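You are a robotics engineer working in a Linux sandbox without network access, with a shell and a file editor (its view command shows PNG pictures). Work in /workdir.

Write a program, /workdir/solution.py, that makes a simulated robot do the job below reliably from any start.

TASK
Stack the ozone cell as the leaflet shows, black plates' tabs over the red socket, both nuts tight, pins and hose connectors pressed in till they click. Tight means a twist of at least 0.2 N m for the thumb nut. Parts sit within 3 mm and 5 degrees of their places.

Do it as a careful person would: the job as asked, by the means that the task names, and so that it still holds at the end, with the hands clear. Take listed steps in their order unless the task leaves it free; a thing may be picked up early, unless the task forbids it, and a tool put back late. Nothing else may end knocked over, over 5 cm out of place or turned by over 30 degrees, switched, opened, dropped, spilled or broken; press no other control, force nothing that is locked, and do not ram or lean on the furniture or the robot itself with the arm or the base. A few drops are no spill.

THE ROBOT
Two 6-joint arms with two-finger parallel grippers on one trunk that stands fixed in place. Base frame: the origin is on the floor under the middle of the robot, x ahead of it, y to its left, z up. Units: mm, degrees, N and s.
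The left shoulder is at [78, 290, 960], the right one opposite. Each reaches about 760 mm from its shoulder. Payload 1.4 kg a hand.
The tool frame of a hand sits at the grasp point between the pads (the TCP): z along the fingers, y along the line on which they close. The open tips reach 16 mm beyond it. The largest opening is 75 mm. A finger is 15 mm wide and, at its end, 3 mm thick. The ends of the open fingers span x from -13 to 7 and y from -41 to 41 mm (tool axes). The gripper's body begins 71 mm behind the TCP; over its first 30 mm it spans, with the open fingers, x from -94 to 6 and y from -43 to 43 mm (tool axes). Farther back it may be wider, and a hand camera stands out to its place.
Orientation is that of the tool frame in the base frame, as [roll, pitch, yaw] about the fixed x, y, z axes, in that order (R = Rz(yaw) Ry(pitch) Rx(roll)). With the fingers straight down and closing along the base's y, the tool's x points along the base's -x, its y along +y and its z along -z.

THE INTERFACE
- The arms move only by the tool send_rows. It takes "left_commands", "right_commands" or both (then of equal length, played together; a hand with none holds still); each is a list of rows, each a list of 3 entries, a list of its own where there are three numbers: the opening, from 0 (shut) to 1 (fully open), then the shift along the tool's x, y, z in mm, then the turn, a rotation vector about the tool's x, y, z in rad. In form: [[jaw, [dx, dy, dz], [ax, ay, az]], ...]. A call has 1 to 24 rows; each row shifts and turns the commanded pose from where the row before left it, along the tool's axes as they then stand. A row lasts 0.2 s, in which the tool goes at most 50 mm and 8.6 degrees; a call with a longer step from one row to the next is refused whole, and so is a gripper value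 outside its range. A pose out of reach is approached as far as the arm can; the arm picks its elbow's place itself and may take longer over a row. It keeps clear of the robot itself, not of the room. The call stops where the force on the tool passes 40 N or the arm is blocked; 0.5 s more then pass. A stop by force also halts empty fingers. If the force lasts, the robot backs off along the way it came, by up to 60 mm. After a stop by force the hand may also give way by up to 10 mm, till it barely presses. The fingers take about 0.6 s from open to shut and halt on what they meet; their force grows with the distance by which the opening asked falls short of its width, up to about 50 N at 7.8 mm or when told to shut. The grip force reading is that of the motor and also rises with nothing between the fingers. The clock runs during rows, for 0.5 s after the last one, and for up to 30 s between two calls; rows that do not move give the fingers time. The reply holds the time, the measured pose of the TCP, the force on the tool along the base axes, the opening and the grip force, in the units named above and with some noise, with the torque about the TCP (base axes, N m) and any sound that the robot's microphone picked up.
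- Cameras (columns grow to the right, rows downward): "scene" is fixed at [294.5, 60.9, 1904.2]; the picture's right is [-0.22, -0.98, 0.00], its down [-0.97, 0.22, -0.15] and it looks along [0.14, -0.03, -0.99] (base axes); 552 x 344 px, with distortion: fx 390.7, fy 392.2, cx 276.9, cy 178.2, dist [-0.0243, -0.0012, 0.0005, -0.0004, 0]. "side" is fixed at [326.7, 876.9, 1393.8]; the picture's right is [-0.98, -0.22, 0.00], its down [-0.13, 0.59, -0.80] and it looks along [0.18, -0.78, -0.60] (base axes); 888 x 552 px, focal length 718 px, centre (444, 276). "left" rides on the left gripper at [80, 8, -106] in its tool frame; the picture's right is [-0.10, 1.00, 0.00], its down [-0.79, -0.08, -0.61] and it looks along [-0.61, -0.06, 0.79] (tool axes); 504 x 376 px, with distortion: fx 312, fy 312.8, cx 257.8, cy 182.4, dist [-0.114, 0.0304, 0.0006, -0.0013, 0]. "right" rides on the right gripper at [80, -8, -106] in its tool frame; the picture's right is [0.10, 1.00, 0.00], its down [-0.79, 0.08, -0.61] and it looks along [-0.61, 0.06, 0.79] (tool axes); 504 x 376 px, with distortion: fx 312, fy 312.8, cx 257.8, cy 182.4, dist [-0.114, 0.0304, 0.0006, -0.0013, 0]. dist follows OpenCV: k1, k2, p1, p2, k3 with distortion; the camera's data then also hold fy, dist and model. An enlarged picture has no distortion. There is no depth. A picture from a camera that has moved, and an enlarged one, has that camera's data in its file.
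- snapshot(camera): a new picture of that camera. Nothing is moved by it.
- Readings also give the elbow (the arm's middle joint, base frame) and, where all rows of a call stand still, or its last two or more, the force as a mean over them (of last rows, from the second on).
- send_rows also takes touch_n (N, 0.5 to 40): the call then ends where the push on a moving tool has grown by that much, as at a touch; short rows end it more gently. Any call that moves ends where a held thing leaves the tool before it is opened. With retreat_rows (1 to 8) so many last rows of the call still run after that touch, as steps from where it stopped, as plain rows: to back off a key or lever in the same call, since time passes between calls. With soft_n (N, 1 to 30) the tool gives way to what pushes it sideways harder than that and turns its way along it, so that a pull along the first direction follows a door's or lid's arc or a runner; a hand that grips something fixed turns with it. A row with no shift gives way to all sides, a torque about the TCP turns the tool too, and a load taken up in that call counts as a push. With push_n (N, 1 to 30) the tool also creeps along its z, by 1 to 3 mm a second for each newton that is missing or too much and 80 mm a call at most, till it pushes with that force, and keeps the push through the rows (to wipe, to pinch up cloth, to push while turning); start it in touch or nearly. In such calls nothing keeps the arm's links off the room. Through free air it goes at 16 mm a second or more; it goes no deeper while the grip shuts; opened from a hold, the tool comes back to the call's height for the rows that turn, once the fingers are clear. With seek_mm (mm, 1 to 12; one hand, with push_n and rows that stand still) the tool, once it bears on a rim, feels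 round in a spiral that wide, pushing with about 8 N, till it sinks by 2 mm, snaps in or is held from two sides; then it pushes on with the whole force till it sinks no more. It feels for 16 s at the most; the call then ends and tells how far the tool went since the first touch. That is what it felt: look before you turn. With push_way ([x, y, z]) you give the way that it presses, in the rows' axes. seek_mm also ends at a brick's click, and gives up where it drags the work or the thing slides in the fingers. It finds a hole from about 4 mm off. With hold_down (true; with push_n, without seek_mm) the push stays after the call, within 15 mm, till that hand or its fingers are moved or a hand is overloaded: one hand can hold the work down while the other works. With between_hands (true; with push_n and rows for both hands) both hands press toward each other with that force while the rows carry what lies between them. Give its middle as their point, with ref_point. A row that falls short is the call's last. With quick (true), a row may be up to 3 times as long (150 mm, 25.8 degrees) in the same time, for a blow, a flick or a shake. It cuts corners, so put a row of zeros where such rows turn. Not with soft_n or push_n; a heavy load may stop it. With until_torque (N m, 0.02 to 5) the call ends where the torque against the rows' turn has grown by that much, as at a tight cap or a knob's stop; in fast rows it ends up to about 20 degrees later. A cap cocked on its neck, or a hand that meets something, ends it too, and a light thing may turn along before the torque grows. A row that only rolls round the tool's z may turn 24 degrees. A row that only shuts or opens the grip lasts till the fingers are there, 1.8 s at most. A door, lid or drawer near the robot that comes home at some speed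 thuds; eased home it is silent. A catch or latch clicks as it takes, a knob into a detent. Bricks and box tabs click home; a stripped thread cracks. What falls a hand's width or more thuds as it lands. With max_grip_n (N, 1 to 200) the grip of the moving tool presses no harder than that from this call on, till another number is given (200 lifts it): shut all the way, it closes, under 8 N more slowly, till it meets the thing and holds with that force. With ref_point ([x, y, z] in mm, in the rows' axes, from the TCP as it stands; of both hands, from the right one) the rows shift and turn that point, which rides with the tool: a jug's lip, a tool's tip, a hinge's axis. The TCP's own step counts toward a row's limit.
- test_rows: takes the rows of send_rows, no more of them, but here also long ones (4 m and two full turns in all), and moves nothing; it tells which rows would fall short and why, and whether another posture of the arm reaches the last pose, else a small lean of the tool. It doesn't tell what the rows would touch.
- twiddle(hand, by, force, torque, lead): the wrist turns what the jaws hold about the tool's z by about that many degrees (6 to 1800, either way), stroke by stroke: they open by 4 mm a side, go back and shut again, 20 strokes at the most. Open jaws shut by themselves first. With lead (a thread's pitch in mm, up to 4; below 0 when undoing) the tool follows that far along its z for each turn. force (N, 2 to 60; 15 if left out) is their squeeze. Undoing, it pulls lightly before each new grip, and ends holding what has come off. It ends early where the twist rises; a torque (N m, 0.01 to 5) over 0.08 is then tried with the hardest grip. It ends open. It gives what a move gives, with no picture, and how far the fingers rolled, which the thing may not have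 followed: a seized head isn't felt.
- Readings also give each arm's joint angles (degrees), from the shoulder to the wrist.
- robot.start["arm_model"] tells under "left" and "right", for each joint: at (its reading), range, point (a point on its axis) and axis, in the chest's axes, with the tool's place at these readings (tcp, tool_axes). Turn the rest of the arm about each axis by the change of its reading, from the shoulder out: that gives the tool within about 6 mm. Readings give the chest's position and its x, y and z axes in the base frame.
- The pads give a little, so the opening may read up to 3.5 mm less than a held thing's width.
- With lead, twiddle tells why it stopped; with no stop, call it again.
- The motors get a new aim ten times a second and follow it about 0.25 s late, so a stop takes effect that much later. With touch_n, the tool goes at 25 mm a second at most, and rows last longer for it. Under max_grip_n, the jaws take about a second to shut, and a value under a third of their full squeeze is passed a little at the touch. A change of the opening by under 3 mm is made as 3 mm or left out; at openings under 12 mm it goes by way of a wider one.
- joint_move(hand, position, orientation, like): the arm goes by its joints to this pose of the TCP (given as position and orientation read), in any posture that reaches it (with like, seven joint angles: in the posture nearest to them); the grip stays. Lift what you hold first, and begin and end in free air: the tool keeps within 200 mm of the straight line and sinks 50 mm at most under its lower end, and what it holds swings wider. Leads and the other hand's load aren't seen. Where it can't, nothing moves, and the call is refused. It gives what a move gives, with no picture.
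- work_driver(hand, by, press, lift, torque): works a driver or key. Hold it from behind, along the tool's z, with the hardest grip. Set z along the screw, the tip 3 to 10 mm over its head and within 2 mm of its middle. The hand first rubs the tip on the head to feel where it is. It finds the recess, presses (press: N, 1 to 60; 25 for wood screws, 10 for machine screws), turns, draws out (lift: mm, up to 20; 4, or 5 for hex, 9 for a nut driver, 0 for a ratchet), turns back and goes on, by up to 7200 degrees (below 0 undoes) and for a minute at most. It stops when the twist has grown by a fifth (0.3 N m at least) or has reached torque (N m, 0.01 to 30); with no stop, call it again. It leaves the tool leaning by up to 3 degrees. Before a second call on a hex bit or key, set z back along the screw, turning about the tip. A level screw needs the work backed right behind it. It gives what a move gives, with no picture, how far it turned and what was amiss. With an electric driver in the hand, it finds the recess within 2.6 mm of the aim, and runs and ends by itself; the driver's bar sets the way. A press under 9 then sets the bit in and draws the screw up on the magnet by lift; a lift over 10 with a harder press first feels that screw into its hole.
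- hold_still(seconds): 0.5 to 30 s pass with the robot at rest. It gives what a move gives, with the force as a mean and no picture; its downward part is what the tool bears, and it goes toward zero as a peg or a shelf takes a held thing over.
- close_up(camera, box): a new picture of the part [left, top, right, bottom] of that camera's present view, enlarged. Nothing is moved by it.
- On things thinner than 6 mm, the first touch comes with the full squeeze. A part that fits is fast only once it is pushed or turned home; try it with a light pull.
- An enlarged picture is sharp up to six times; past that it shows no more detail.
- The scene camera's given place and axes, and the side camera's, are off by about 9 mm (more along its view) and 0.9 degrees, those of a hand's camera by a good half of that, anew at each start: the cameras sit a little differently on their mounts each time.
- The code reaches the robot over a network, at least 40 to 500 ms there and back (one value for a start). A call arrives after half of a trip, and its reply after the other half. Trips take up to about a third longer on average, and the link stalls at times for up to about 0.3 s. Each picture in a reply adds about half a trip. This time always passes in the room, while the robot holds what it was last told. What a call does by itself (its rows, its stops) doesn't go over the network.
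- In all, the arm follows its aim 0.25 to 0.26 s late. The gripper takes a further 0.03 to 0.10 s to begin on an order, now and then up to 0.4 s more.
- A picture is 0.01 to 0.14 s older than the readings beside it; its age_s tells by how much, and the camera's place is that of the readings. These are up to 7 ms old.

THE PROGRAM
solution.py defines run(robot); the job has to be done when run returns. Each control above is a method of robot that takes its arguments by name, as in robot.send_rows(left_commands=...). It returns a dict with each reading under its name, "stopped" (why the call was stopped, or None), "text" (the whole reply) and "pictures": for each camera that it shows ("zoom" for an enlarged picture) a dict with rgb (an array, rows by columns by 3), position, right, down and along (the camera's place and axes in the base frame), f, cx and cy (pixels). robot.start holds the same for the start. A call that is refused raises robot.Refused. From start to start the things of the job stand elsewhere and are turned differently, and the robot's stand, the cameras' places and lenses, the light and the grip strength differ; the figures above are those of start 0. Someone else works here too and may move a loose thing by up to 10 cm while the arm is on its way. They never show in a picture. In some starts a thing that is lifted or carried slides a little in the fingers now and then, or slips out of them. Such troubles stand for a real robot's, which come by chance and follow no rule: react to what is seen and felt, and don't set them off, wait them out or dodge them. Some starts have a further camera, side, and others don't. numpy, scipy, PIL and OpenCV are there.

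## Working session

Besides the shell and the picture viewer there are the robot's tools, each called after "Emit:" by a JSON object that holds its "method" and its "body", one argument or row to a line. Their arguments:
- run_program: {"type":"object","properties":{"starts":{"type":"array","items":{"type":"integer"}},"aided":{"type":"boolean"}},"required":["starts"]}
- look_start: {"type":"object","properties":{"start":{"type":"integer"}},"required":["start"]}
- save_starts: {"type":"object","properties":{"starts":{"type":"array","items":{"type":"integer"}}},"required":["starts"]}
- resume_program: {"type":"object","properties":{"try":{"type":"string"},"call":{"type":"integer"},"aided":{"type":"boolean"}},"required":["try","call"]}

Start 0 reads:
clock: 0.0
left_position: [301.8, 143.6, 998.7]
left_orientation: [179.8, 0.2, 179.7]
left_force: [-0.1, -0.6, -0.3]
left_moment: [0.04, 0.01, -0.02]
left_grip_width: 75.0
left_grip_force: 0.1
left_joint angles: [28.8, 11.8, 0.0, 87.3, 80.8, 90.3, 28.6]
left_elbow: [125.1, 263.9, 1218.0]
right_position: [262.6, -464.7, 960.9]
right_orientation: [-179.3, -0.2, 179.8]
right_force: [0.7, -0.5, -0.7]
right_moment: [-0.01, 0.0, -0.02]
right_grip_width: 75.0
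right_grip_force: 0.0
right_joint angles: [-33.3, 5.3, 0.0, 103.4, 71.0, 90.7, -33.2]
right_elbow: [97.0, -324.0, 1222.9]
chest position: [0.1, 0.1, 959.9]
chest axes: [[1.0, -0.0004, 0.0], [0.0004, 1.0, 0.0], [0.0, 0.0, 1.0]]
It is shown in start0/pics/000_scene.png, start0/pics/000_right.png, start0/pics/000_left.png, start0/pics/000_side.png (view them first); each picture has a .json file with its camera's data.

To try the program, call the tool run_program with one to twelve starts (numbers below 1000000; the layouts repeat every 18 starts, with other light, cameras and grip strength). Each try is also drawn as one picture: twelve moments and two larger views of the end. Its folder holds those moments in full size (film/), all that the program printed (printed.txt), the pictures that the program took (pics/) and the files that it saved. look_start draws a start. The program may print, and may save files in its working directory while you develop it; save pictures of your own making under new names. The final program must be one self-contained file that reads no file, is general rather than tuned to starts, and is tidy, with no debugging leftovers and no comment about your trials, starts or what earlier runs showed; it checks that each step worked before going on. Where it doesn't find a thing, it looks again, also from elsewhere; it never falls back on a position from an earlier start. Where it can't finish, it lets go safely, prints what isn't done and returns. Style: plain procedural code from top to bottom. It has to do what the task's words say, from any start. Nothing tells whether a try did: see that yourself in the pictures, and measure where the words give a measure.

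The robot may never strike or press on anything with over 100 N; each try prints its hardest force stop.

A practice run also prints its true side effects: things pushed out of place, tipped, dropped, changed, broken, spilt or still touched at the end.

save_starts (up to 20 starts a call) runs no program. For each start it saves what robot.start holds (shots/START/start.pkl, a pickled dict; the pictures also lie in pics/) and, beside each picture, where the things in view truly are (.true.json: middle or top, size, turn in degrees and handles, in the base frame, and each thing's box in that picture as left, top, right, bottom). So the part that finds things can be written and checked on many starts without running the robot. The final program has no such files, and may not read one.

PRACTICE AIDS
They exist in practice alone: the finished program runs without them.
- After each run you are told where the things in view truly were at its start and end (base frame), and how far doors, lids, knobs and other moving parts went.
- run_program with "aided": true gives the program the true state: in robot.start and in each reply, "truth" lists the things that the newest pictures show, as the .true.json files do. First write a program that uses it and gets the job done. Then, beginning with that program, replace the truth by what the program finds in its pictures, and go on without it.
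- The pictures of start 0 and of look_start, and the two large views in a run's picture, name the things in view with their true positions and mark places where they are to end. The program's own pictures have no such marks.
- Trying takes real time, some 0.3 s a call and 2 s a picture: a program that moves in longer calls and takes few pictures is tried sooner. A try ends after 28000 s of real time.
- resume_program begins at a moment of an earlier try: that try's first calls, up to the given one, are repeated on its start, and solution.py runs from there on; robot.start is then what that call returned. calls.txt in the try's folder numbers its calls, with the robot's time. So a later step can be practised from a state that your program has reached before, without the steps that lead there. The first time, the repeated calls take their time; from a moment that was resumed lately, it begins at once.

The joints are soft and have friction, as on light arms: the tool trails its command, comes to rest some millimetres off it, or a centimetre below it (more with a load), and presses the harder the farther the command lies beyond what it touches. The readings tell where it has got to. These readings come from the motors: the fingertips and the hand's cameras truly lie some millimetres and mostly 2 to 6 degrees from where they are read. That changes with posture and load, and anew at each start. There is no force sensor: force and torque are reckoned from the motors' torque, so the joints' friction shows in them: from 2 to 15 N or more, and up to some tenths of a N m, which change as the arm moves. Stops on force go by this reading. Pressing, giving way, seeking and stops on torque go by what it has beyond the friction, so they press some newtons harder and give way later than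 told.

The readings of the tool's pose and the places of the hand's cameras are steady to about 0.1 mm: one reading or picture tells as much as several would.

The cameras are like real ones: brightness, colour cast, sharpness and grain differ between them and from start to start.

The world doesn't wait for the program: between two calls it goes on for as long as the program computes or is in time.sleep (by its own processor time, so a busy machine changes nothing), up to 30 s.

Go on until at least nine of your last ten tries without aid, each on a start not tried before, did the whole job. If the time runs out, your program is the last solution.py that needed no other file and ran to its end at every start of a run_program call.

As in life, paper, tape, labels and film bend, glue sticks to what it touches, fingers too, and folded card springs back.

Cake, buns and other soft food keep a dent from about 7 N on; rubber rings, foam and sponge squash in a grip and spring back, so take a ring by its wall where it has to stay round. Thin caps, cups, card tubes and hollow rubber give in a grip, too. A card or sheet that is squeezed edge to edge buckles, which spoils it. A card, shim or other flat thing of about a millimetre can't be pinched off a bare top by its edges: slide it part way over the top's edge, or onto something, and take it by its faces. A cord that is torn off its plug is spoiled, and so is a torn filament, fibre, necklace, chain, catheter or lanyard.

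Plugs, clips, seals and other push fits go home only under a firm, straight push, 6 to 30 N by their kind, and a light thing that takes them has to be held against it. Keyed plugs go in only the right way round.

```bash
cd /workdir; ls -laR . | head -60; nproc; free -g; python3 -c "import sys, cv2, numpy, scipy; print(sys.version, cv2.__version__, numpy.__version__, scipy.__version__)"
```

```text
.:
total 16
drwxr-xr-x  4 agent agent 4096 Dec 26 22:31 .
drwxr-xr-x 22 root  root  4096 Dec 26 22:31 ..
drwxr-xr-x  2 agent agent 4096 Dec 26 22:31 pics
drwxr-xr-x  3 agent agent 4096 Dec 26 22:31 start0

./pics:
total 8
drwxr-xr-x 2 agent agent 4096 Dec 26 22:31 .
drwxr-xr-x 4 agent agent 4096 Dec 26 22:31 ..

./start0:
total 12
drwxr-xr-x 3 agent agent 4096 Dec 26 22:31 .
drwxr-xr-x 4 agent agent 4096 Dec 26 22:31 ..
drwxr-xr-x 2 agent agent 4096 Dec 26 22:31 pics

./start0/pics:
total 1476
drwxr-xr-x 2 agent agent   4096 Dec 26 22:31 .
drwxr-xr-x 3 agent agent   4096 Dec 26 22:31 ..
-rw-r--r-- 1 agent agent    275 Jan  1  1970 000_left.json
-rw-r--r-- 1 agent agent 289564 Jan  1  1970 000_left.png
-rw-r--r-- 1 agent agent    274 Jan  1  1970 000_right.json
-rw-r--r-- 1 agent agent 232009 Jan  1  1970 000_right.png
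-rw-r--r-- 1 agent agent    274 Jan  1  1970 000_scene.json
-rw-r--r-- 1 agent agent 277812 Jan  1  1970 000_scene.png
-rw-r--r-- 1 agent agent    196 Jan  1  1970 000_side.json
-rw-r--r-- 1 agent agent 682693 Jan  1  1970 000_side.png
2
               total        used        free      shared  buff/cache   available
Mem:               3           0           3           0           0           3
Swap:              0           0           0
3.13.15 (main, Aug  5 2026, 12:25:43) [GCC 15.3.0] 4.12.0 2.3.5 1.16.1
```

View /workdir/start0/pics/000_scene.png

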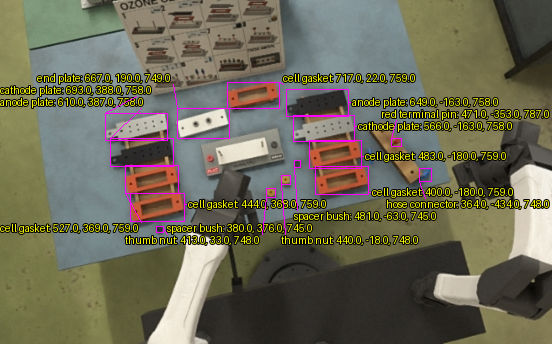

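View /workdir/start0/pics/000_side.png

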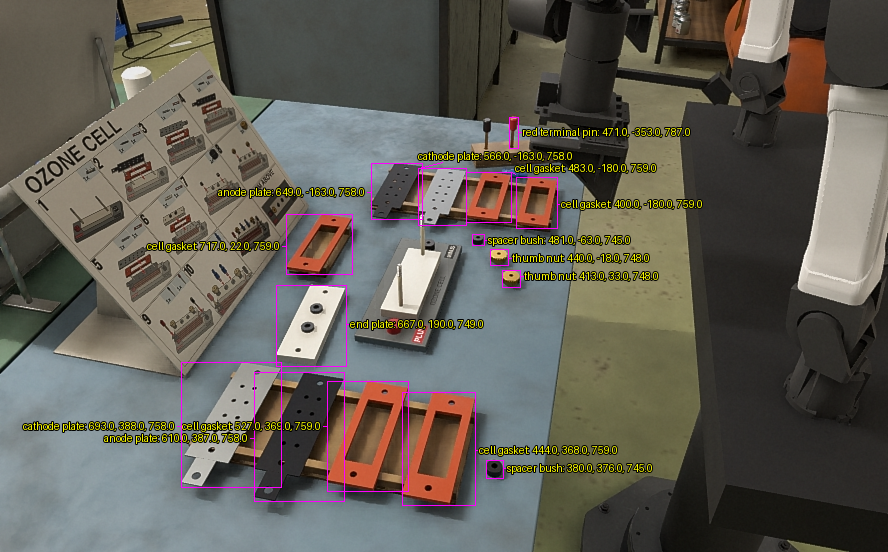

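View /workdir/start0/pics/000_left.png

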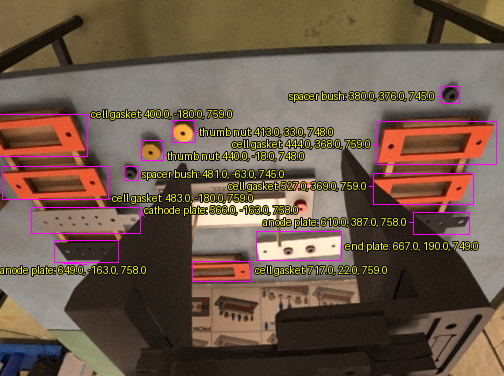

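View /workdir/start0/pics/000_right.png

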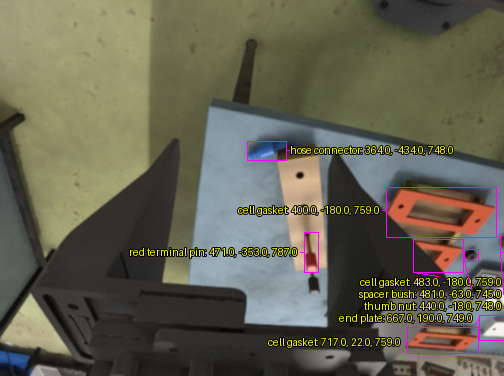

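Emit:
{"method": "save_starts", "body": {
  "starts": [0,1,2,3,4,5,6,7,8,9,10,11,12,13,14,15,16,17]
}}

```text
shots/0: start.pkl, pics/000_scene.true.json, pics/000_right.true.json, pics/000_left.true.json, pics/000_side.true.json
shots/1: start.pkl, pics/000_scene.true.json, pics/000_right.true.json, pics/000_left.true.json, pics/000_side.true.json
shots/2: start.pkl, pics/000_scene.true.json, pics/000_right.true.json, pics/000_left.true.json, pics/000_side.true.json
shots/3: start.pkl, pics/000_scene.true.json, pics/000_right.true.json, pics/000_left.true.json, pics/000_side.true.json
shots/4: start.pkl, pics/000_scene.true.json, pics/000_right.true.json, pics/000_left.true.json, pics/000_side.true.json
shots/5: start.pkl, pics/000_scene.true.json, pics/000_right.true.json, pics/000_left.true.json, pics/000_side.true.json
shots/6: start.pkl, pics/000_scene.true.json, pics/000_right.true.json, pics/000_left.true.json, pics/000_side.true.json
shots/7: start.pkl, pics/000_scene.true.json, pics/000_right.true.json, pics/000_left.true.json, pics/000_side.true.json
shots/8: start.pkl, pics/000_scene.true.json, pics/000_right.true.json, pics/000_left.true.json, pics/000_side.true.json
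shots/9: start.pkl, pics/000_scene.true.json, pics/000_right.true.json, pics/000_left.true.json, pics/000_side.true.json
shots/10: start.pkl, pics/000_scene.true.json, pics/000_right.true.json, pics/000_left.true.json, pics/000_side.true.json
shots/11: start.pkl, pics/000_scene.true.json, pics/000_right.true.json, pics/000_left.true.json, pics/000_side.true.json
shots/12: start.pkl, pics/000_scene.true.json, pics/000_right.true.json, pics/000_left.true.json, pics/000_side.true.json
shots/13: start.pkl, pics/000_scene.true.json, pics/000_right.true.json, pics/000_left.true.json, pics/000_side.true.json
shots/14: start.pkl, pics/000_scene.true.json, pics/000_right.true.json, pics/000_left.true.json, pics/000_side.true.json
shots/15: start.pkl, pics/000_scene.true.json, pics/000_right.true.json, pics/000_left.true.json, pics/000_side.true.json
shots/16: start.pkl, pics/000_scene.true.json, pics/000_right.true.json, pics/000_left.true.json, pics/000_side.true.json
shots/17: start.pkl, pics/000_scene.true.json, pics/000_right.true.json, pics/000_left.true.json, pics/000_side.true.json
```

```bash
cd /workdir; for f in start0/pics/*.json; do echo $f; cat $f; echo; done
```

```text
start0/pics/000_left.json
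{"position": [221.6, 152.0, 1105.6], "right": [0.1013, 0.9949, 0.0018], "down": [0.7846, -0.0811, 0.6147], "along": [0.6116, -0.0608, -0.7888], "f": 312.0, "cx": 257.8, "cy": 182.4, "fy": 312.8, "dist": [-0.114, 0.0304, 0.0006, -0.0013, 0], "model": "radial", "age_s": 0.044}
start0/pics/000_right.json
{"position": [182.2, -471.3, 1067.3], "right": [-0.095, 0.9954, -0.014], "down": [0.7895, 0.0839, 0.6079], "along": [0.6063, 0.0467, -0.7939], "f": 312.0, "cx": 257.8, "cy": 182.4, "fy": 312.8, "dist": [-0.114, 0.0304, 0.0006, -0.0013, 0], "model": "radial", "age_s": 0.039}
start0/pics/000_scene.json
{"position": [294.5, 60.9, 1904.2], "right": [-0.2178, -0.976, 0.0], "down": [-0.9653, 0.2154, -0.1475], "along": [0.144, -0.0321, -0.9891], "f": 390.7, "cx": 276.9, "cy": 178.2, "fy": 392.2, "dist": [-0.0243, -0.0012, 0.0005, -0.0004, 0], "model": "radial", "age_s": 0.094}
start0/pics/000_side.json
{"position": [326.7, 876.9, 1393.8], "right": [-0.9756, -0.2195, 0.0], "down": [-0.1321, 0.587, -0.7987], "along": [0.1753, -0.7793, -0.6017], "f": 718.0, "cx": 444.0, "cy": 276.0, "age_s": 0.052}
```

```bash
cd /workdir; ls -la shots/0 shots/0/pics; cat shots/0/pics/000_scene.true.json; echo; cat shots/0/pics/000_side.true.json; python3 -c "
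import pickle
s=pickle.load(open('shots/0/start.pkl','rb'))
for k,v in s.items():
    if k=='pictures':
        for kk,vv in v.items(): print(kk,{a:(b if a!='rgb' else b.shape) for a,b in vv.items()})
    else: print(k,':',v)
"
```

```text
shots/0:
total 3120
drwxr-xr-x  3 agent agent    4096 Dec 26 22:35 .
drwxr-xr-x 20 agent agent    4096 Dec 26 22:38 ..
drwxr-xr-x  2 agent agent    4096 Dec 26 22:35 pics
-rw-r--r--  1 agent agent 3182545 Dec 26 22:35 start.pkl

shots/0/pics:
total 1476
drwxr-xr-x 2 agent agent   4096 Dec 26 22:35 .
drwxr-xr-x 3 agent agent   4096 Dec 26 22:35 ..
-rw-r--r-- 1 agent agent    275 Jan  1  1970 000_left.json
-rw-r--r-- 1 agent agent 284604 Jan  1  1970 000_left.png
-rw-r--r-- 1 agent agent   2664 Jan  1  1970 000_left.true.json
-rw-r--r-- 1 agent agent    274 Jan  1  1970 000_right.json
-rw-r--r-- 1 agent agent 228271 Jan  1  1970 000_right.png
-rw-r--r-- 1 agent agent   2526 Jan  1  1970 000_right.true.json
-rw-r--r-- 1 agent agent    274 Jan  1  1970 000_scene.json
-rw-r--r-- 1 agent agent 262352 Jan  1  1970 000_scene.png
-rw-r--r-- 1 agent agent   2756 Jan  1  1970 000_scene.true.json
-rw-r--r-- 1 agent agent    196 Jan  1  1970 000_side.json
-rw-r--r-- 1 agent agent 686095 Jan  1  1970 000_side.png
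-rw-r--r-- 1 agent agent   2729 Jan  1  1970 000_side.true.json
{"time_s": 0.0, "things": [{"name": "cell gasket", "centre": [444.0, 368.0, 759.0], "size": [150.0, 52.0, 5.0], "yaw": -89.0, "tilt": 0, "foot_top_z": [757.0, 762.0], "box": [130, 193, 184, 221]}, {"name": "anode plate", "centre": [610.0, 387.0, 758.0], "size": [184.0, 52.0, 2.0], "yaw": -89.0, "tilt": 0, "foot_top_z": [757.0, 759.0], "box": [110, 138, 173, 166]}, {"name": "cell gasket", "centre": [527.0, 369.0, 759.0], "size": [150.0, 52.0, 5.0], "yaw": -89.0, "tilt": 0, "foot_top_z": [757.0, 762.0], "box": [125, 165, 178, 193]}, {"name": "cathode plate", "centre": [693.0, 388.0, 758.0], "size": [184.0, 52.0, 2.0], "yaw": -89.0, "tilt": 0, "foot_top_z": [757.0, 759.0], "box": [105, 113, 167, 140]}, {"name": "cell gasket", "centre": [400.0, -180.0, 759.0], "size": [150.0, 52.0, 5.0], "yaw": -90.0, "tilt": 0, "foot_top_z": [757.0, 762.0], "box": [315, 166, 368, 194]}, {"name": "anode plate", "centre": [649.0, -163.0, 758.0], "size": [184.0, 52.0, 2.0], "yaw": -90.0, "tilt": 0, "foot_top_z": [757.0, 759.0], "box": [286, 89, 348, 116]}, {"name": "cell gasket", "centre": [483.0, -180.0, 759.0], "size": [150.0, 52.0, 5.0], "yaw": -90.0, "tilt": 0, "foot_top_z": [757.0, 762.0], "box": [309, 140, 361, 168]}, {"name": "cathode plate", "centre": [566.0, -163.0, 758.0], "size": [184.0, 52.0, 2.0], "yaw": -90.0, "tilt": 0, "foot_top_z": [757.0, 759.0], "box": [293, 115, 354, 141]}, {"name": "cell gasket", "centre": [717.0, 22.0, 759.0], "size": [150.0, 52.0, 5.0], "yaw": -90.0, "tilt": 0, "foot_top_z": [757.0, 762.0], "box": [227, 82, 279, 108]}, {"name": "end plate", "centre": [667.0, 190.0, 749.0], "size": [150.0, 52.0, 18.0], "yaw": 94.0, "tilt": 0, "foot_top_z": [740.0, 758.0], "box": [177, 108, 229, 138]}, {"name":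 "spacer bush", "centre": [481.0, -63.0, 745.0], "size": [18.0, 18.0, 10.0], "yaw": 43.0, "tilt": 0, "foot_top_z": [740.0, 750.0], "box": [294, 160, 300, 167]}, {"name": "spacer bush", "centre": [380.0, 376.0, 745.0], "size": [18.0, 18.0, 10.0], "yaw": -109.0, "tilt": 0, "foot_top_z": [740.0, 750.0], "box": [156, 226, 163, 232]}, {"name": "thumb nut", "centre": [440.0, -18.0, 748.0], "size": [26.0, 26.0, 16.0], "yaw": 90.0, "tilt": 0, "foot_top_z": [740.0, 756.0], "box": [281, 175, 290, 184]}, {"name": "hose connector", "centre": [364.0, -434.0, 748.0], "size": [16.0, 16.0, 47.0], "yaw": -147.0, "tilt": 90, "foot_top_z": [738.0, 758.0], "box": [419, 168, 431, 181]}, {"name": "red terminal pin", "centre": [471.0, -353.0, 787.0], "size": [15.0, 15.0, 82.0], "yaw": -158.0, "tilt": 0, "foot_top_z": [746.0, 828.0], "box": [391, 138, 401, 146]}, {"name": "thumb nut", "centre": [413.0, 33.0, 748.0], "size": [26.0, 26.0, 16.0], "yaw": 88.0, "tilt": 0, "foot_top_z": [740.0, 756.0], "box": [266, 188, 275, 197]}]}
{"time_s": 0.0, "things": [{"name": "cell gasket", "centre": [444.0, 368.0, 759.0], "size": [150.0, 52.0, 5.0], "yaw": -89.0, "tilt": 0, "foot_top_z": [757.0, 762.0], "box": [402, 392, 475, 505]}, {"name": "anode plate", "centre": [610.0, 387.0, 758.0], "size": [184.0, 52.0, 2.0], "yaw": -89.0, "tilt": 0, "foot_top_z": [757.0, 759.0], "box": [254, 372, 344, 501]}, {"name": "cell gasket", "centre": [527.0, 369.0, 759.0], "size": [150.0, 52.0, 5.0], "yaw": -89.0, "tilt": 0, "foot_top_z": [757.0, 762.0], "box": [327, 381, 408, 491]}, {"name": "cathode plate", "centre": [693.0, 388.0, 758.0], "size": [184.0, 52.0, 2.0], "yaw": -89.0, "tilt": 0, "foot_top_z": [757.0, 759.0], "box": [181, 362, 281, 487]}, {"name": "cell gasket", "centre": [400.0, -180.0, 759.0], "size": [150.0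, 52.0, 5.0], "yaw": -90.0, "tilt": 0, "foot_top_z": [757.0, 762.0], "box": [516, 177, 557, 228]}, {"name": "anode plate", "centre": [649.0, -163.0, 758.0], "size": [184.0, 52.0, 2.0], "yaw": -90.0, "tilt": 0, "foot_top_z": [757.0, 759.0], "box": [371, 163, 422, 219]}, {"name": "cell gasket", "centre": [483.0, -180.0, 759.0], "size": [150.0, 52.0, 5.0], "yaw": -90.0, "tilt": 0, "foot_top_z": [757.0, 762.0], "box": [466, 172, 511, 222]}, {"name": "cathode plate", "centre": [566.0, -163.0, 758.0], "size": [184.0, 52.0, 2.0], "yaw": -90.0, "tilt": 0, "foot_top_z": [757.0, 759.0], "box": [418, 168, 466, 225]}, {"name": "cell gasket", "centre": [717.0, 22.0, 759.0], "size": [150.0, 52.0, 5.0], "yaw": -90.0, "tilt": 0, "foot_top_z": [757.0, 762.0], "box": [286, 214, 352, 274]}, {"name": "end plate", "centre": [667.0, 190.0, 749.0], "size": [150.0, 52.0, 18.0], "yaw": 94.0, "tilt": 0, "foot_top_z": [740.0, 758.0], "box": [276, 285, 346, 366]}, {"name": "spacer bush", "centre": [481.0, -63.0, 745.0], "size": [18.0, 18.0, 10.0], "yaw": 43.0, "tilt": 0, "foot_top_z": [740.0, 750.0], "box": [472, 234, 484, 245]}, {"name": "spacer bush", "centre": [380.0, 376.0, 745.0], "size": [18.0, 18.0, 10.0], "yaw": -109.0, "tilt": 0, "foot_top_z": [740.0, 750.0], "box": [486, 460, 503, 478]}, {"name": "thumb nut", "centre": [440.0, -18.0, 748.0], "size": [26.0, 26.0, 16.0], "yaw": 90.0, "tilt": 0, "foot_top_z": [740.0, 756.0], "box": [490, 249, 508, 265]}, {"name": "hose connector", "centre": [364.0, -434.0, 748.0], "size": [16.0, 16.0, 47.0], "yaw": -147.0, "tilt": 90, "foot_top_z": [738.0, 758.0]}, {"name": "red terminal pin", "centre": [471.0, -353.0, 787.0], "size": [15.0, 15.0, 82.0], "yaw": -158.0, "tilt": 0, "foot_top_z": [746.0, 828.0], "box": [509, 117, 518, 148]}, {"name": "thumb nut",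 "centre": [413.0, 33.0, 748.0], "size": [26.0, 26.0, 16.0], "yaw": 88.0, "tilt": 0, "foot_top_z": [740.0, 756.0], "box": [502, 270, 520, 287]}]}stopped : None
text : clock: 0.0
left_position: [301.8, 143.6, 998.7]
left_orientation: [179.8, 0.2, 179.7]
left_force: [-0.1, -0.6, -0.3]
left_moment: [0.04, 0.01, -0.02]
left_grip_width: 75.0
left_grip_force: 0.1
left_joint angles: [28.8, 11.8, 0.0, 87.3, 80.8, 90.3, 28.6]
left_elbow: [125.1, 263.9, 1218.0]
right_position: [262.6, -464.7, 960.9]
right_orientation: [-179.3, -0.2, 179.8]
right_force: [0.7, -0.5, -0.7]
right_moment: [-0.01, 0.0, -0.02]
right_grip_width: 75.0
right_grip_force: 0.0
right_joint angles: [-33.3, 5.3, 0.0, 103.4, 71.0, 90.7, -33.2]
right_elbow: [97.0, -324.0, 1222.9]
chest position: [0.1, 0.1, 959.9]
chest axes: [[1.0, -0.0004, 0.0], [0.0004, 1.0, 0.0], [0.0, 0.0, 1.0]]
clock : 0.0
left_position : [301.8, 143.6, 998.7]
left_orientation : [179.8, 0.2, 179.7]
left_force : [-0.1, -0.6, -0.3]
left_moment : [0.04, 0.01, -0.02]
left_grip_width : 75.0
left_grip_force : 0.1
left_joint angles : [28.8, 11.8, 0.0, 87.3, 80.8, 90.3, 28.6]
left_elbow : [125.1, 263.9, 1218.0]
right_position : [262.6, -464.7, 960.9]
right_orientation : [-179.3, -0.2, 179.8]
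right_force : [0.7, -0.5, -0.7]
right_moment : [-0.01, 0.0, -0.02]
right_grip_width : 75.0
right_grip_force : 0.0
right_joint angles : [-33.3, 5.3, 0.0, 103.4, 71.0, 90.7, -33.2]
right_elbow : [97.0, -324.0, 1222.9]
chest position : [0.1, 0.1, 959.9]
chest axes : [[1.0, -0.0004, 0.0], [0.0004, 1.0, 0.0], [0.0, 0.0, 1.0]]
scene {'position': array([ 294.5,   60.9, 1904.2]), 'right': array([-0.2178, -0.976 ,  0.    ]), 'down': array([-0.9653,  0.2154, -0.1475]), 'along': array([ 0.144 , -0.0321, -0.9891]), 'f': 390.7, 'cx': 276.9, 'cy': 178.2, 'fy': 392.2, 'dist': array([-0.0243, -0.0012,  0.0005, -0.0004,  0.    ]), 'model': 'radial', 'age_s': 0.094, 'rgb': (344, 552, 3)}
right {'position': array([ 182.2, -471.3, 1067.3]), 'right': array([-0.095 ,  0.9954, -0.014 ]), 'down': array([0.7895, 0.0839, 0.6079]), 'along': array([ 0.6063,  0.0467, -0.7939]), 'f': 312.0, 'cx': 257.8, 'cy': 182.4, 'fy': 312.8, 'dist': array([-0.114 ,  0.0304,  0.0006, -0.0013,  0.    ]), 'model': 'radial', 'age_s': 0.039, 'rgb': (376, 504, 3)}
left {'position': array([ 221.6,  152. , 1105.6]), 'right': array([0.1013, 0.9949, 0.0018]), 'down': array([ 0.7846, -0.0811,  0.6147]), 'along': array([ 0.6116, -0.0608, -0.7888]), 'f': 312.0, 'cx': 257.8, 'cy': 182.4, 'fy': 312.8, 'dist': array([-0.114 ,  0.0304,  0.0006, -0.0013,  0.    ]), 'model': 'radial', 'age_s': 0.044, 'rgb': (376, 504, 3)}
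side {'position': array([ 326.7,  876.9, 1393.8]), 'right': array([-0.9756, -0.2195,  0.    ]), 'down': array([-0.1321,  0.587 , -0.7987]), 'along': array([ 0.1753, -0.7793, -0.6017]), 'f': 718.0, 'cx': 444.0, 'cy': 276.0, 'age_s': 0.052, 'rgb': (552, 888, 3)}
arm_model : {'left': {'at': [28.83, 11.77, 0.0, 87.28, 80.83, 90.25, 28.59], 'range': [[-148.0, 173.0], [-88.0, 118.0], [0.0, 0.0], [2.0, 175.0], [-88.0, 88.0], [2.0, 178.0], [-118.0, 118.0]], 'point': [[60.0, 300.0, -40.9], [77.5, 290.3, 0.0], [77.5, 290.3, 0.0], [124.7, 264.4, 258.4], [344.9, 143.1, 279.1], [379.7, 124.0, 205.2], [345.2, 143.2, 169.8]], 'axis': [[0.0, 0.0, -1.0], [0.4823, 0.876, 0.0], [0.0, 0.0, 0.0], [0.4823, 0.876, 0.0], [0.4823, 0.876, 0.0], [0.876, -0.4823, 0.0019], [-0.0038, -0.003, 1.0]], 'slides': [False, False, False, False, False, False, False], 'tcp': [301.7, 143.7, 38.7], 'tool_axes': [[-1.0, 0.0043, -0.0038], [0.0043, 1.0, 0.003], [0.0038, 0.003, -1.0]]}, 'right': {'at': [-33.34, 5.3, 0.0, 103.43, 71.03, 90.73, -33.17], 'range': [[-148.0, 173.0], [-88.0, 118.0], [0.0, 0.0], [2.0, 175.0], [-88.0, 88.0], [2.0, 178.0], [-118.0, 118.0]], 'point': [[60.0, -300.0, -40.9], [76.7, -311.0, 0.0], [76.7, -311.0, 0.0], [97.1, -324.4, 262.9], [307.0, -462.5, 241.1], [340.3, -484.4, 167.2], [307.2, -463.1, 131.8]], 'axis': [[0.0, 0.0, 1.0], [0.5496, 0.8354, 0.0], [0.0, 0.0, 0.0], [0.5496, 0.8354, 0.0], [0.5496, 0.8354, 0.0], [-0.8354, 0.5496, -0.0043], [-0.0034, -0.013, -0.9999]], 'slides': [False, False, False, False, False, False, False], 'tcp': [262.7, -464.7, 0.9], 'tool_axes': [[-1.0, 0.003, 0.0033], [0.0029, 0.9999, -0.013], [-0.0034, -0.013, -0.9999]]}}
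```

View /workdir/shots/0/pics/000_side.png

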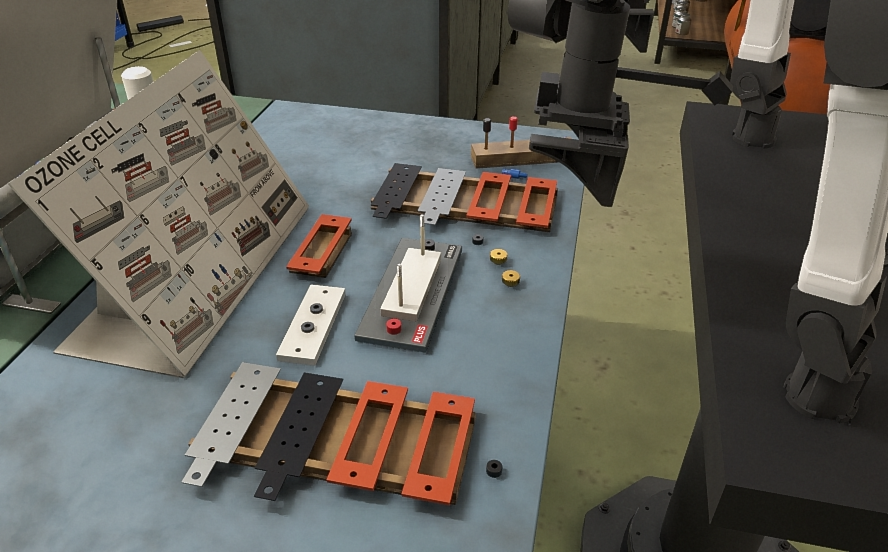

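```bash
cd /workdir; mkdir -p tmp; cat > tmp/mont.py <<'E'
import cv2, numpy as np, sys, os
def mont(files, cols, out, scale=1.0, crop=None):
    ims=[]
    for f in files:
        im=cv2.imread(f)
        if im is None: continue
        if crop: im=im[crop[1]:crop[3],crop[0]:crop[2]]
        im=cv2.resize(im,None,fx=scale,fy=scale,interpolation=cv2.INTER_CUBIC if scale>1 else cv2.INTER_AREA)
        cv2.putText(im,f[-32:],(3,14),0,0.45,(0,255,255),1)
        ims.append(im)
    h=max(i.shape[0] for i in ims); w=max(i.shape[1] for i in ims)
    rows=(len(ims)+cols-1)//cols
    o=np.zeros((rows*h,cols*w,3),np.uint8)
    for k,i in enumerate(ims):
        o[(k//cols)*h:(k//cols)*h+i.shape[0],(k%cols)*w:(k%cols)*w+i.shape[1]]=i
    cv2.imwrite(out,o)
if __name__=='__main__':
    mont(sys.argv[4:],int(sys.argv[2]),sys.argv[1],float(sys.argv[3]))
E
python3 tmp/mont.py tmp/m1.png 3 1 $(for i in 0 1 2 3 4 5 6 7 8; do echo shots/$i/pics/000_scene.png; done)
python3 tmp/mont.py tmp/m2.png 3 1 $(for i in 9 10 11 12 13 14 15 16 17; do echo shots/$i/pics/000_scene.png; done)
```

```text
(no output)
```

View /workdir/tmp/m1.png

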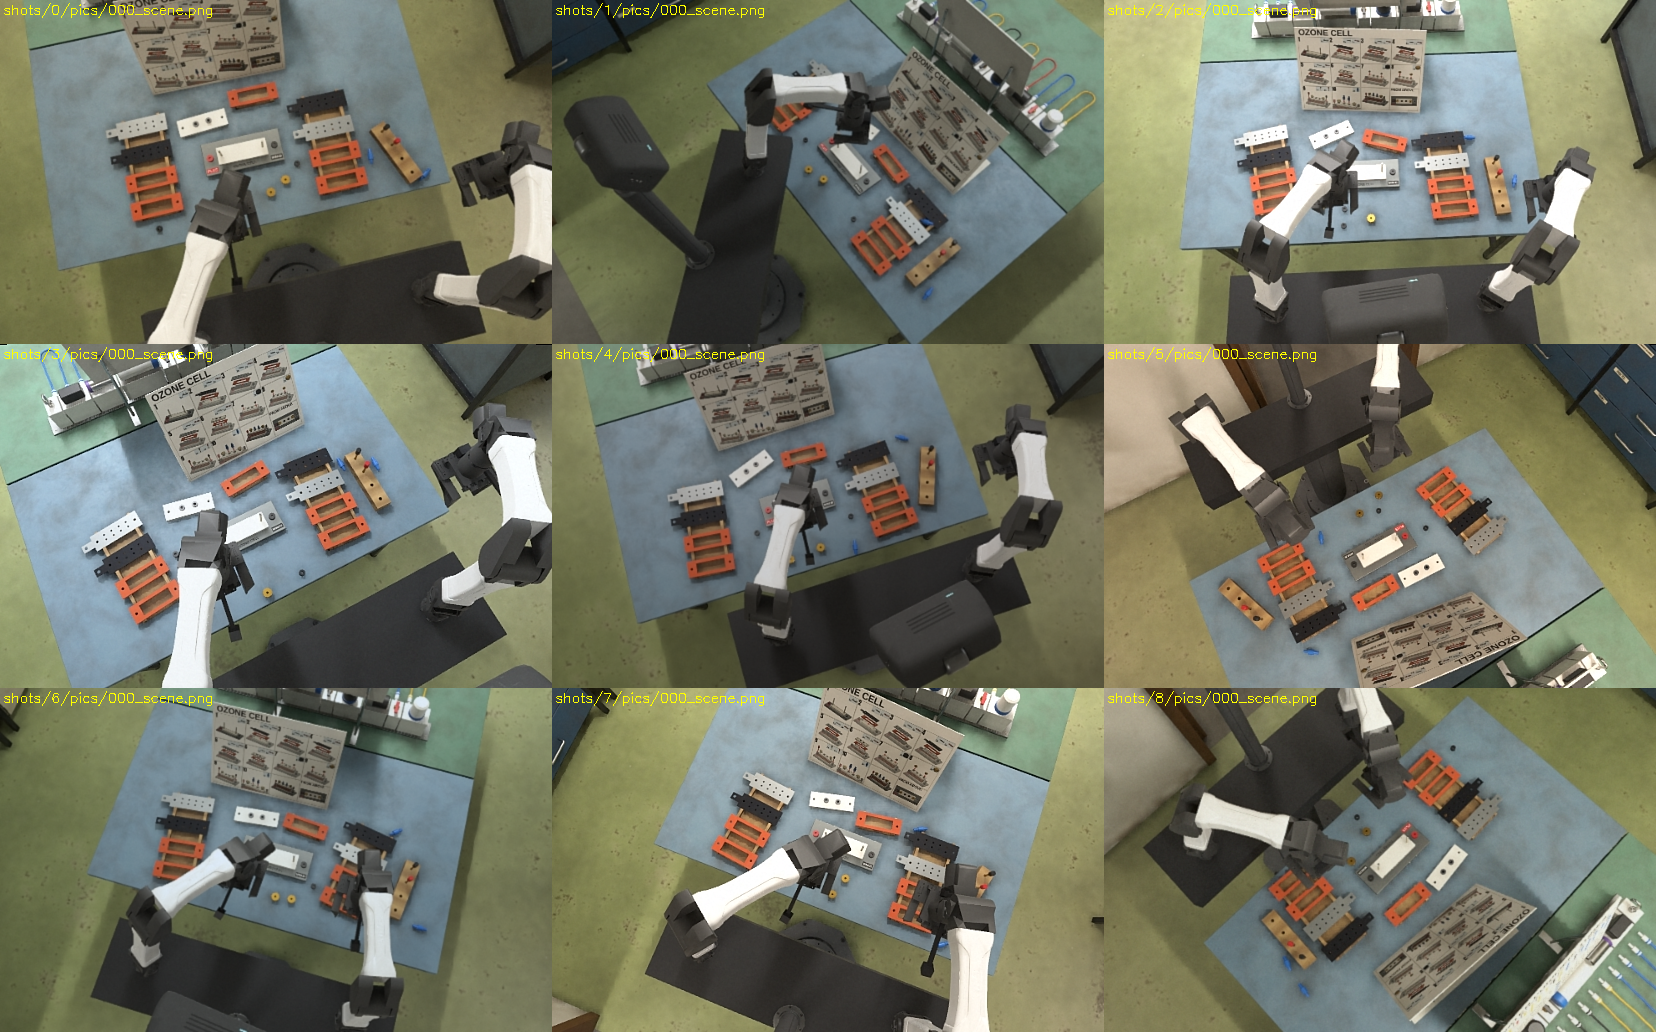

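View /workdir/tmp/m2.png

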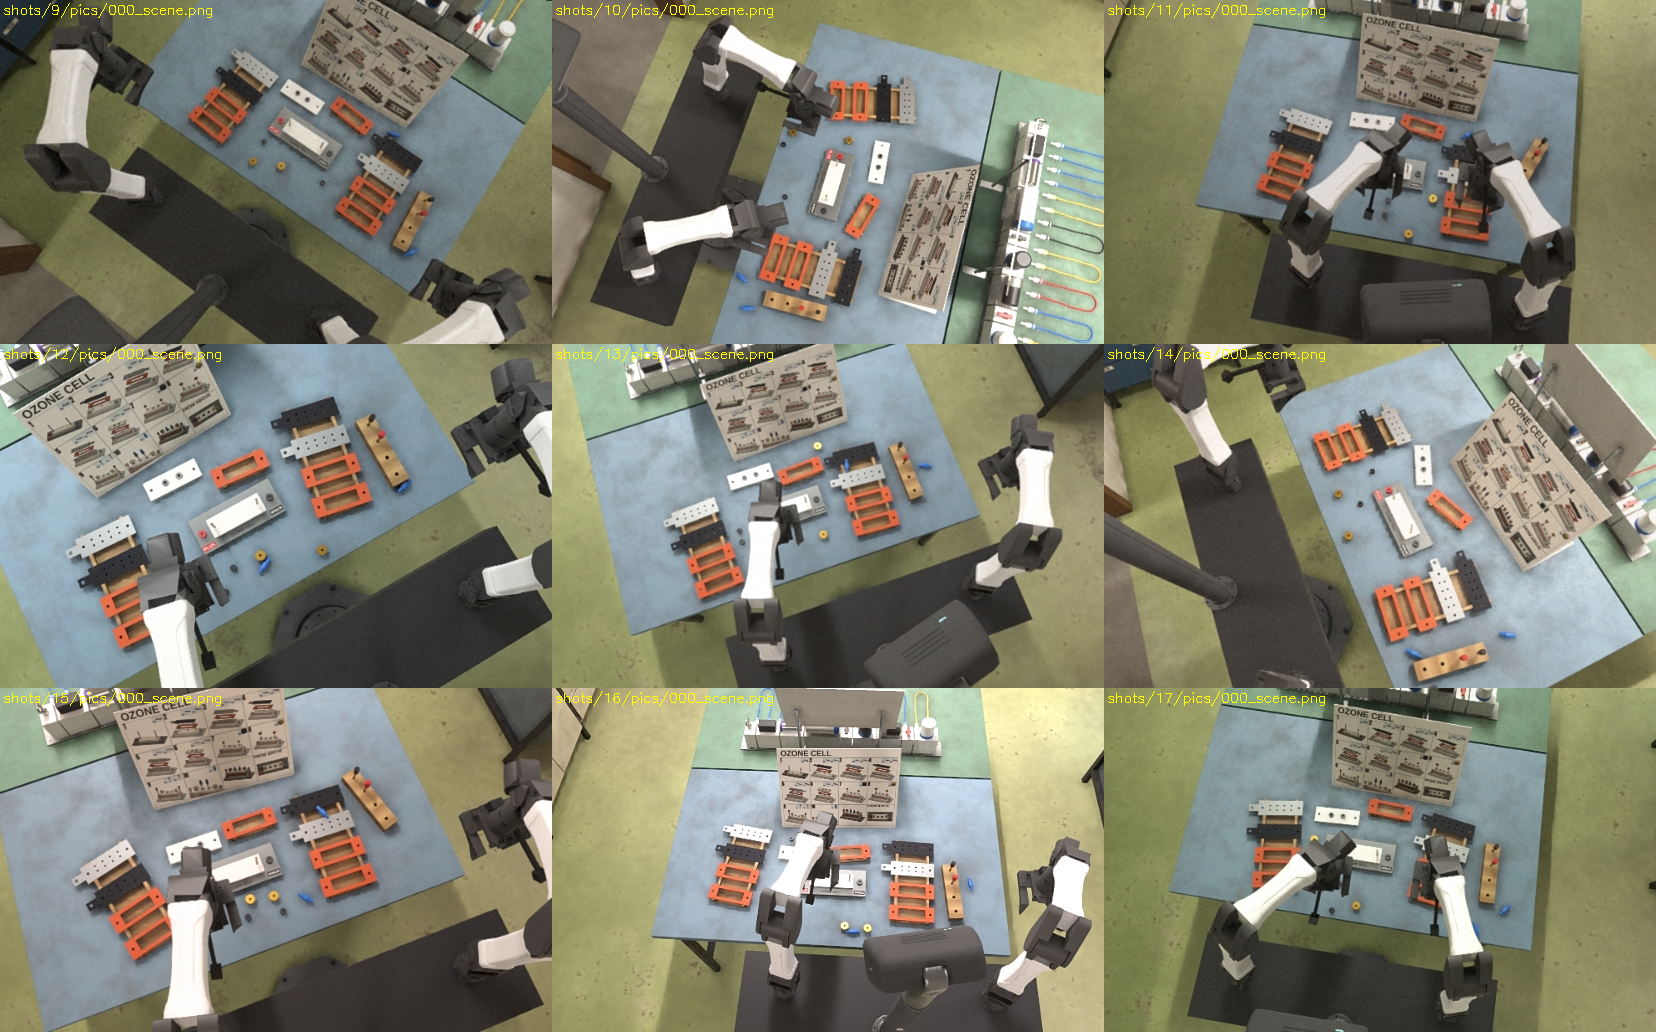

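```bash
cd /workdir; cat > tmp/tr.py <<'E'
import json,glob,sys
for s in map(int,sys.argv[1:]):
    th={}
    for f in sorted(glob.glob(f'shots/{s}/pics/*.true.json')):
        for t in json.load(open(f))['things']:
            th[(t['name'],tuple(t['centre']))]=t
    print('---',s,len(th), [f.split('_')[-1][:-10] for f in sorted(glob.glob(f'shots/{s}/pics/*.true.json'))])
    for k in sorted(th):
        t=th[k]; print('  ',t['name'],t['centre'],t['size'],t['yaw'],t['tilt'],t['foot_top_z'],{a:b for a,b in t.items() if a not in('name','centre','size','yaw','tilt','foot_top_z','box')})
E
python3 tmp/tr.py 1 5 13 15 16
cat > solution.py <<'E'
import numpy as np, cv2
def run(robot):
    for name,cam,box in [('a','scene',[110,0,300,110]),('b','side',[0,40,320,390]),('c','side',[10,100,150,260]),('d','side',[110,40,270,200]),('e','side',[60,200,200,380]),('f','side',[160,120,310,320]),('g','side',[340,200,480,360]),('h','side',[450,100,570,200]),('i','scene',[195,115,290,185]),('j','scene',[355,110,445,195])]:
        r=robot.close_up(camera=cam,box=box)
        p=r['pictures']['zoom']
        print(name,p['rgb'].shape,{k:v for k,v in p.items() if k!='rgb'})
        cv2.imwrite(f'z_{name}.png',p['rgb'][:,:,::-1])
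    print(r['text'], r.keys())
E
```

```text
--- 1 16 ['left', 'right', 'scene', 'side']
   anode plate [175.0, 702.0, 758.0] [184.0, 52.0, 2.0] -43.0 0 [757.0, 759.0] {}
   anode plate [632.0, 292.0, 758.0] [184.0, 52.0, 2.0] -45.0 0 [757.0, 759.0] {}
   cathode plate [232.0, 763.0, 758.0] [184.0, 52.0, 2.0] -43.0 0 [757.0, 759.0] {}
   cathode plate [574.0, 233.0, 758.0] [184.0, 52.0, 2.0] -45.0 0 [757.0, 759.0] {}
   cell gasket [73.0, 570.0, 759.0] [150.0, 52.0, 5.0] -43.0 0 [757.0, 762.0] {}
   cell gasket [130.0, 631.0, 759.0] [150.0, 52.0, 5.0] -43.0 0 [757.0, 762.0] {}
   cell gasket [469.0, 103.0, 759.0] [150.0, 52.0, 5.0] -45.0 0 [757.0, 762.0] {}
   cell gasket [507.0, 428.0, 759.0] [150.0, 52.0, 5.0] -49.0 0 [757.0, 762.0] {}
   cell gasket [527.0, 162.0, 759.0] [150.0, 52.0, 5.0] -45.0 0 [757.0, 762.0] {}
   end plate [380.0, 576.0, 749.0] [150.0, 52.0, 18.0] -32.0 0 [740.0, 758.0] {}
   hose connector [641.0, 230.0, 756.0] [16.0, 16.0, 47.0] 124.0 70 [739.0, 773.0] {}
   red terminal pin [687.0, 117.0, 787.0] [15.0, 15.0, 82.0] -134.0 0 [746.0, 828.0] {}
   spacer bush [196.0, 487.0, 745.0] [18.0, 18.0, 10.0] 144.0 0 [740.0, 750.0] {}
   spacer bush [401.0, 212.0, 745.0] [18.0, 18.0, 10.0] -82.0 0 [740.0, 750.0] {}
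   thumb nut [225.0, 369.0, 748.0] [26.0, 26.0, 16.0] -77.0 0 [740.0, 756.0] {}
   thumb nut [282.0, 339.0, 748.0] [26.0, 26.0, 16.0] -20.0 0 [740.0, 756.0] {}
--- 5 16 ['left', 'right', 'scene', 'side']
   anode plate [599.0, 329.0, 758.0] [184.0, 52.0, 2.0] -81.0 0 [757.0, 759.0] {}
   anode plate [653.0, -286.0, 758.0] [184.0, 52.0, 2.0] -90.0 0 [757.0, 759.0] {}
   cathode plate [570.0, -286.0, 758.0] [184.0, 52.0, 2.0] -90.0 0 [757.0, 759.0] {}
   cathode plate [681.0, 341.0, 758.0] [184.0, 52.0, 2.0] -81.0 0 [757.0, 759.0] {}
   cell gasket [404.0, -304.0, 759.0] [150.0, 52.0, 5.0] -90.0 0 [757.0, 762.0] {}
   cell gasket [437.0, 288.0, 759.0] [150.0, 52.0, 5.0] -81.0 0 [757.0, 762.0] {}
   cell gasket [487.0, -304.0, 759.0] [150.0, 52.0, 5.0] -90.0 0 [757.0, 762.0] {}
   cell gasket [519.0, 300.0, 759.0] [150.0, 52.0, 5.0] -81.0 0 [757.0, 762.0] {}
   cell gasket [665.0, -90.0, 759.0] [150.0, 52.0, 5.0] -90.0 0 [757.0, 762.0] {}
   end plate [675.0, 77.0, 749.0] [150.0, 52.0, 18.0] -93.0 0 [740.0, 758.0] {}
   hose connector [722.0, -352.0, 748.0] [16.0, 16.0, 47.0] 55.0 90 [740.0, 756.0] {}
   red terminal pin [515.0, -458.0, 787.0] [15.0, 15.0, 82.0] -158.0 0 [746.0, 828.0] {}
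   spacer bush [422.0, 58.0, 745.0] [18.0, 18.0, 10.0] 164.0 0 [740.0, 750.0] {}
   spacer bush [558.0, 169.0, 745.0] [18.0, 18.0, 10.0] -117.0 0 [740.0, 750.0] {}
   thumb nut [373.0, 87.0, 748.0] [26.0, 26.0, 16.0] -16.0 0 [740.0, 756.0] {}
   thumb nut [401.0, -6.0, 748.0] [26.0, 26.0, 16.0] 7.0 0 [740.0, 756.0] {}
--- 13 16 ['left', 'right', 'scene', 'side']
   anode plate [507.0, 448.0, 758.0] [184.0, 52.0, 2.0] -87.0 0 [757.0, 759.0] {}
   anode plate [611.0, -117.0, 758.0] [184.0, 52.0, 2.0] -94.0 0 [757.0, 759.0] {}
   cathode plate [528.0, -112.0, 758.0] [184.0, 52.0, 2.0] -94.0 0 [757.0, 759.0] {}
   cathode plate [590.0, 452.0, 758.0] [184.0, 52.0, 2.0] -87.0 0 [757.0, 759.0] {}
   cell gasket [342.0, 422.0, 759.0] [150.0, 52.0, 5.0] -87.0 0 [757.0, 762.0] {}
   cell gasket [361.0, -117.0, 759.0] [150.0, 52.0, 5.0] -94.0 0 [757.0, 762.0] {}
   cell gasket [425.0, 427.0, 759.0] [150.0, 52.0, 5.0] -87.0 0 [757.0, 762.0] {}
   cell gasket [444.0, -123.0, 759.0] [150.0, 52.0, 5.0] -94.0 0 [757.0, 762.0] {}
   cell gasket [613.0, 60.0, 759.0] [150.0, 52.0, 5.0] -87.0 0 [757.0, 762.0] {}
   end plate [653.0, 227.0, 749.0] [150.0, 52.0, 18.0] -90.0 0 [740.0, 758.0] {}
   hose connector [576.0, -92.0, 764.0] [16.0, 16.0, 47.0] -107.0 89 [752.0, 775.0] {}
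   red terminal pin [521.0, -275.0, 787.0] [15.0, 15.0, 82.0] -180.0 0 [746.0, 828.0] {}
   spacer bush [447.0, 318.0, 745.0] [18.0, 18.0, 10.0] -123.0 0 [740.0, 750.0] {}
   spacer bush [485.0, 316.0, 745.0] [18.0, 18.0, 10.0] 99.0 0 [740.0, 750.0] {}
   thumb nut [382.0, 58.0, 748.0] [26.0, 26.0, 16.0] 173.0 0 [740.0, 756.0] {}
   thumb nut [682.0, -24.0, 748.0] [26.0, 26.0, 16.0] 95.0 0 [740.0, 756.0] {}
--- 15 16 ['left', 'right', 'scene', 'side']
   anode plate [569.0, 459.0, 758.0] [184.0, 52.0, 2.0] -75.0 0 [757.0, 759.0] {}
   anode plate [622.0, -130.0, 758.0] [184.0, 52.0, 2.0] -92.0 0 [757.0, 759.0] {}
   cathode plate [539.0, -127.0, 758.0] [184.0, 52.0, 2.0] -92.0 0 [757.0, 759.0] {}
   cathode plate [649.0, 480.0, 758.0] [184.0, 52.0, 2.0] -75.0 0 [757.0, 759.0] {}
   cell gasket [372.0, -138.0, 759.0] [150.0, 52.0, 5.0] -92.0 0 [757.0, 762.0] {}
   cell gasket [413.0, 400.0, 759.0] [150.0, 52.0, 5.0] -75.0 0 [757.0, 762.0] {}
   cell gasket [455.0, -141.0, 759.0] [150.0, 52.0, 5.0] -92.0 0 [757.0, 762.0] {}
   cell gasket [493.0, 421.0, 759.0] [150.0, 52.0, 5.0] -75.0 0 [757.0, 762.0] {}
   cell gasket [621.0, 59.0, 759.0] [150.0, 52.0, 5.0] -90.0 0 [757.0, 762.0] {}
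   end plate [612.0, 228.0, 749.0] [150.0, 52.0, 18.0] -91.0 0 [740.0, 758.0] {}
   hose connector [577.0, -147.0, 763.0] [16.0, 16.0, 47.0] -72.0 89 [753.0, 774.0] {}
   red terminal pin [594.0, -282.0, 787.0] [15.0, 15.0, 82.0] -165.0 0 [746.0, 828.0] {}
   spacer bush [356.0, 56.0, 745.0] [18.0, 18.0, 10.0] -16.0 0 [740.0, 750.0] {}
   spacer bush [374.0, 150.0, 745.0] [18.0, 18.0, 10.0] 149.0 0 [740.0, 750.0] {}
   thumb nut [403.0, 65.0, 748.0] [26.0, 26.0, 16.0] 53.0 0 [740.0, 756.0] {}
   thumb nut [417.0, 128.0, 748.0] [26.0, 26.0, 16.0] -49.0 0 [740.0, 756.0] {}
--- 16 16 ['left', 'right', 'scene', 'side']
   anode plate [548.0, 526.0, 758.0] [184.0, 52.0, 2.0] -99.0 0 [757.0, 759.0] {}
   anode plate [594.0, -77.0, 758.0] [184.0, 52.0, 2.0] -92.0 0 [757.0, 759.0] {}
   cathode plate [511.0, -74.0, 758.0] [184.0, 52.0, 2.0] -92.0 0 [757.0, 759.0] {}
   cathode plate [630.0, 513.0, 758.0] [184.0, 52.0, 2.0] -99.0 0 [757.0, 759.0] {}
   cell gasket [345.0, -85.0, 759.0] [150.0, 52.0, 5.0] -92.0 0 [757.0, 762.0] {}
   cell gasket [381.0, 536.0, 759.0] [150.0, 52.0, 5.0] -99.0 0 [757.0, 762.0] {}
   cell gasket [428.0, -88.0, 759.0] [150.0, 52.0, 5.0] -92.0 0 [757.0, 762.0] {}
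   cell gasket [463.0, 523.0, 759.0] [150.0, 52.0, 5.0] -99.0 0 [757.0, 762.0] {}
   cell gasket [565.0, 135.0, 759.0] [150.0, 52.0, 5.0] -82.0 0 [757.0, 762.0] {}
   end plate [554.0, 310.0, 749.0] [150.0, 52.0, 18.0] -94.0 0 [740.0, 758.0] {}
   hose connector [275.0, 110.0, 748.0] [16.0, 16.0, 47.0] -87.0 90 [740.0, 756.0] {}
   red terminal pin [458.0, -224.0, 787.0] [15.0, 15.0, 82.0] -175.0 0 [746.0, 828.0] {}
   spacer bush [350.0, 326.0, 745.0] [18.0, 18.0, 10.0] 38.0 0 [740.0, 750.0] {}
   spacer bush [618.0, 348.0, 745.0] [18.0, 18.0, 10.0] -69.0 0 [740.0, 750.0] {}
   thumb nut [289.0, 61.0, 748.0] [26.0, 26.0, 16.0] 100.0 0 [740.0, 756.0] {}
   thumb nut [293.0, 137.0, 748.0] [26.0, 26.0, 16.0] -82.0 0 [740.0, 756.0] {}
```

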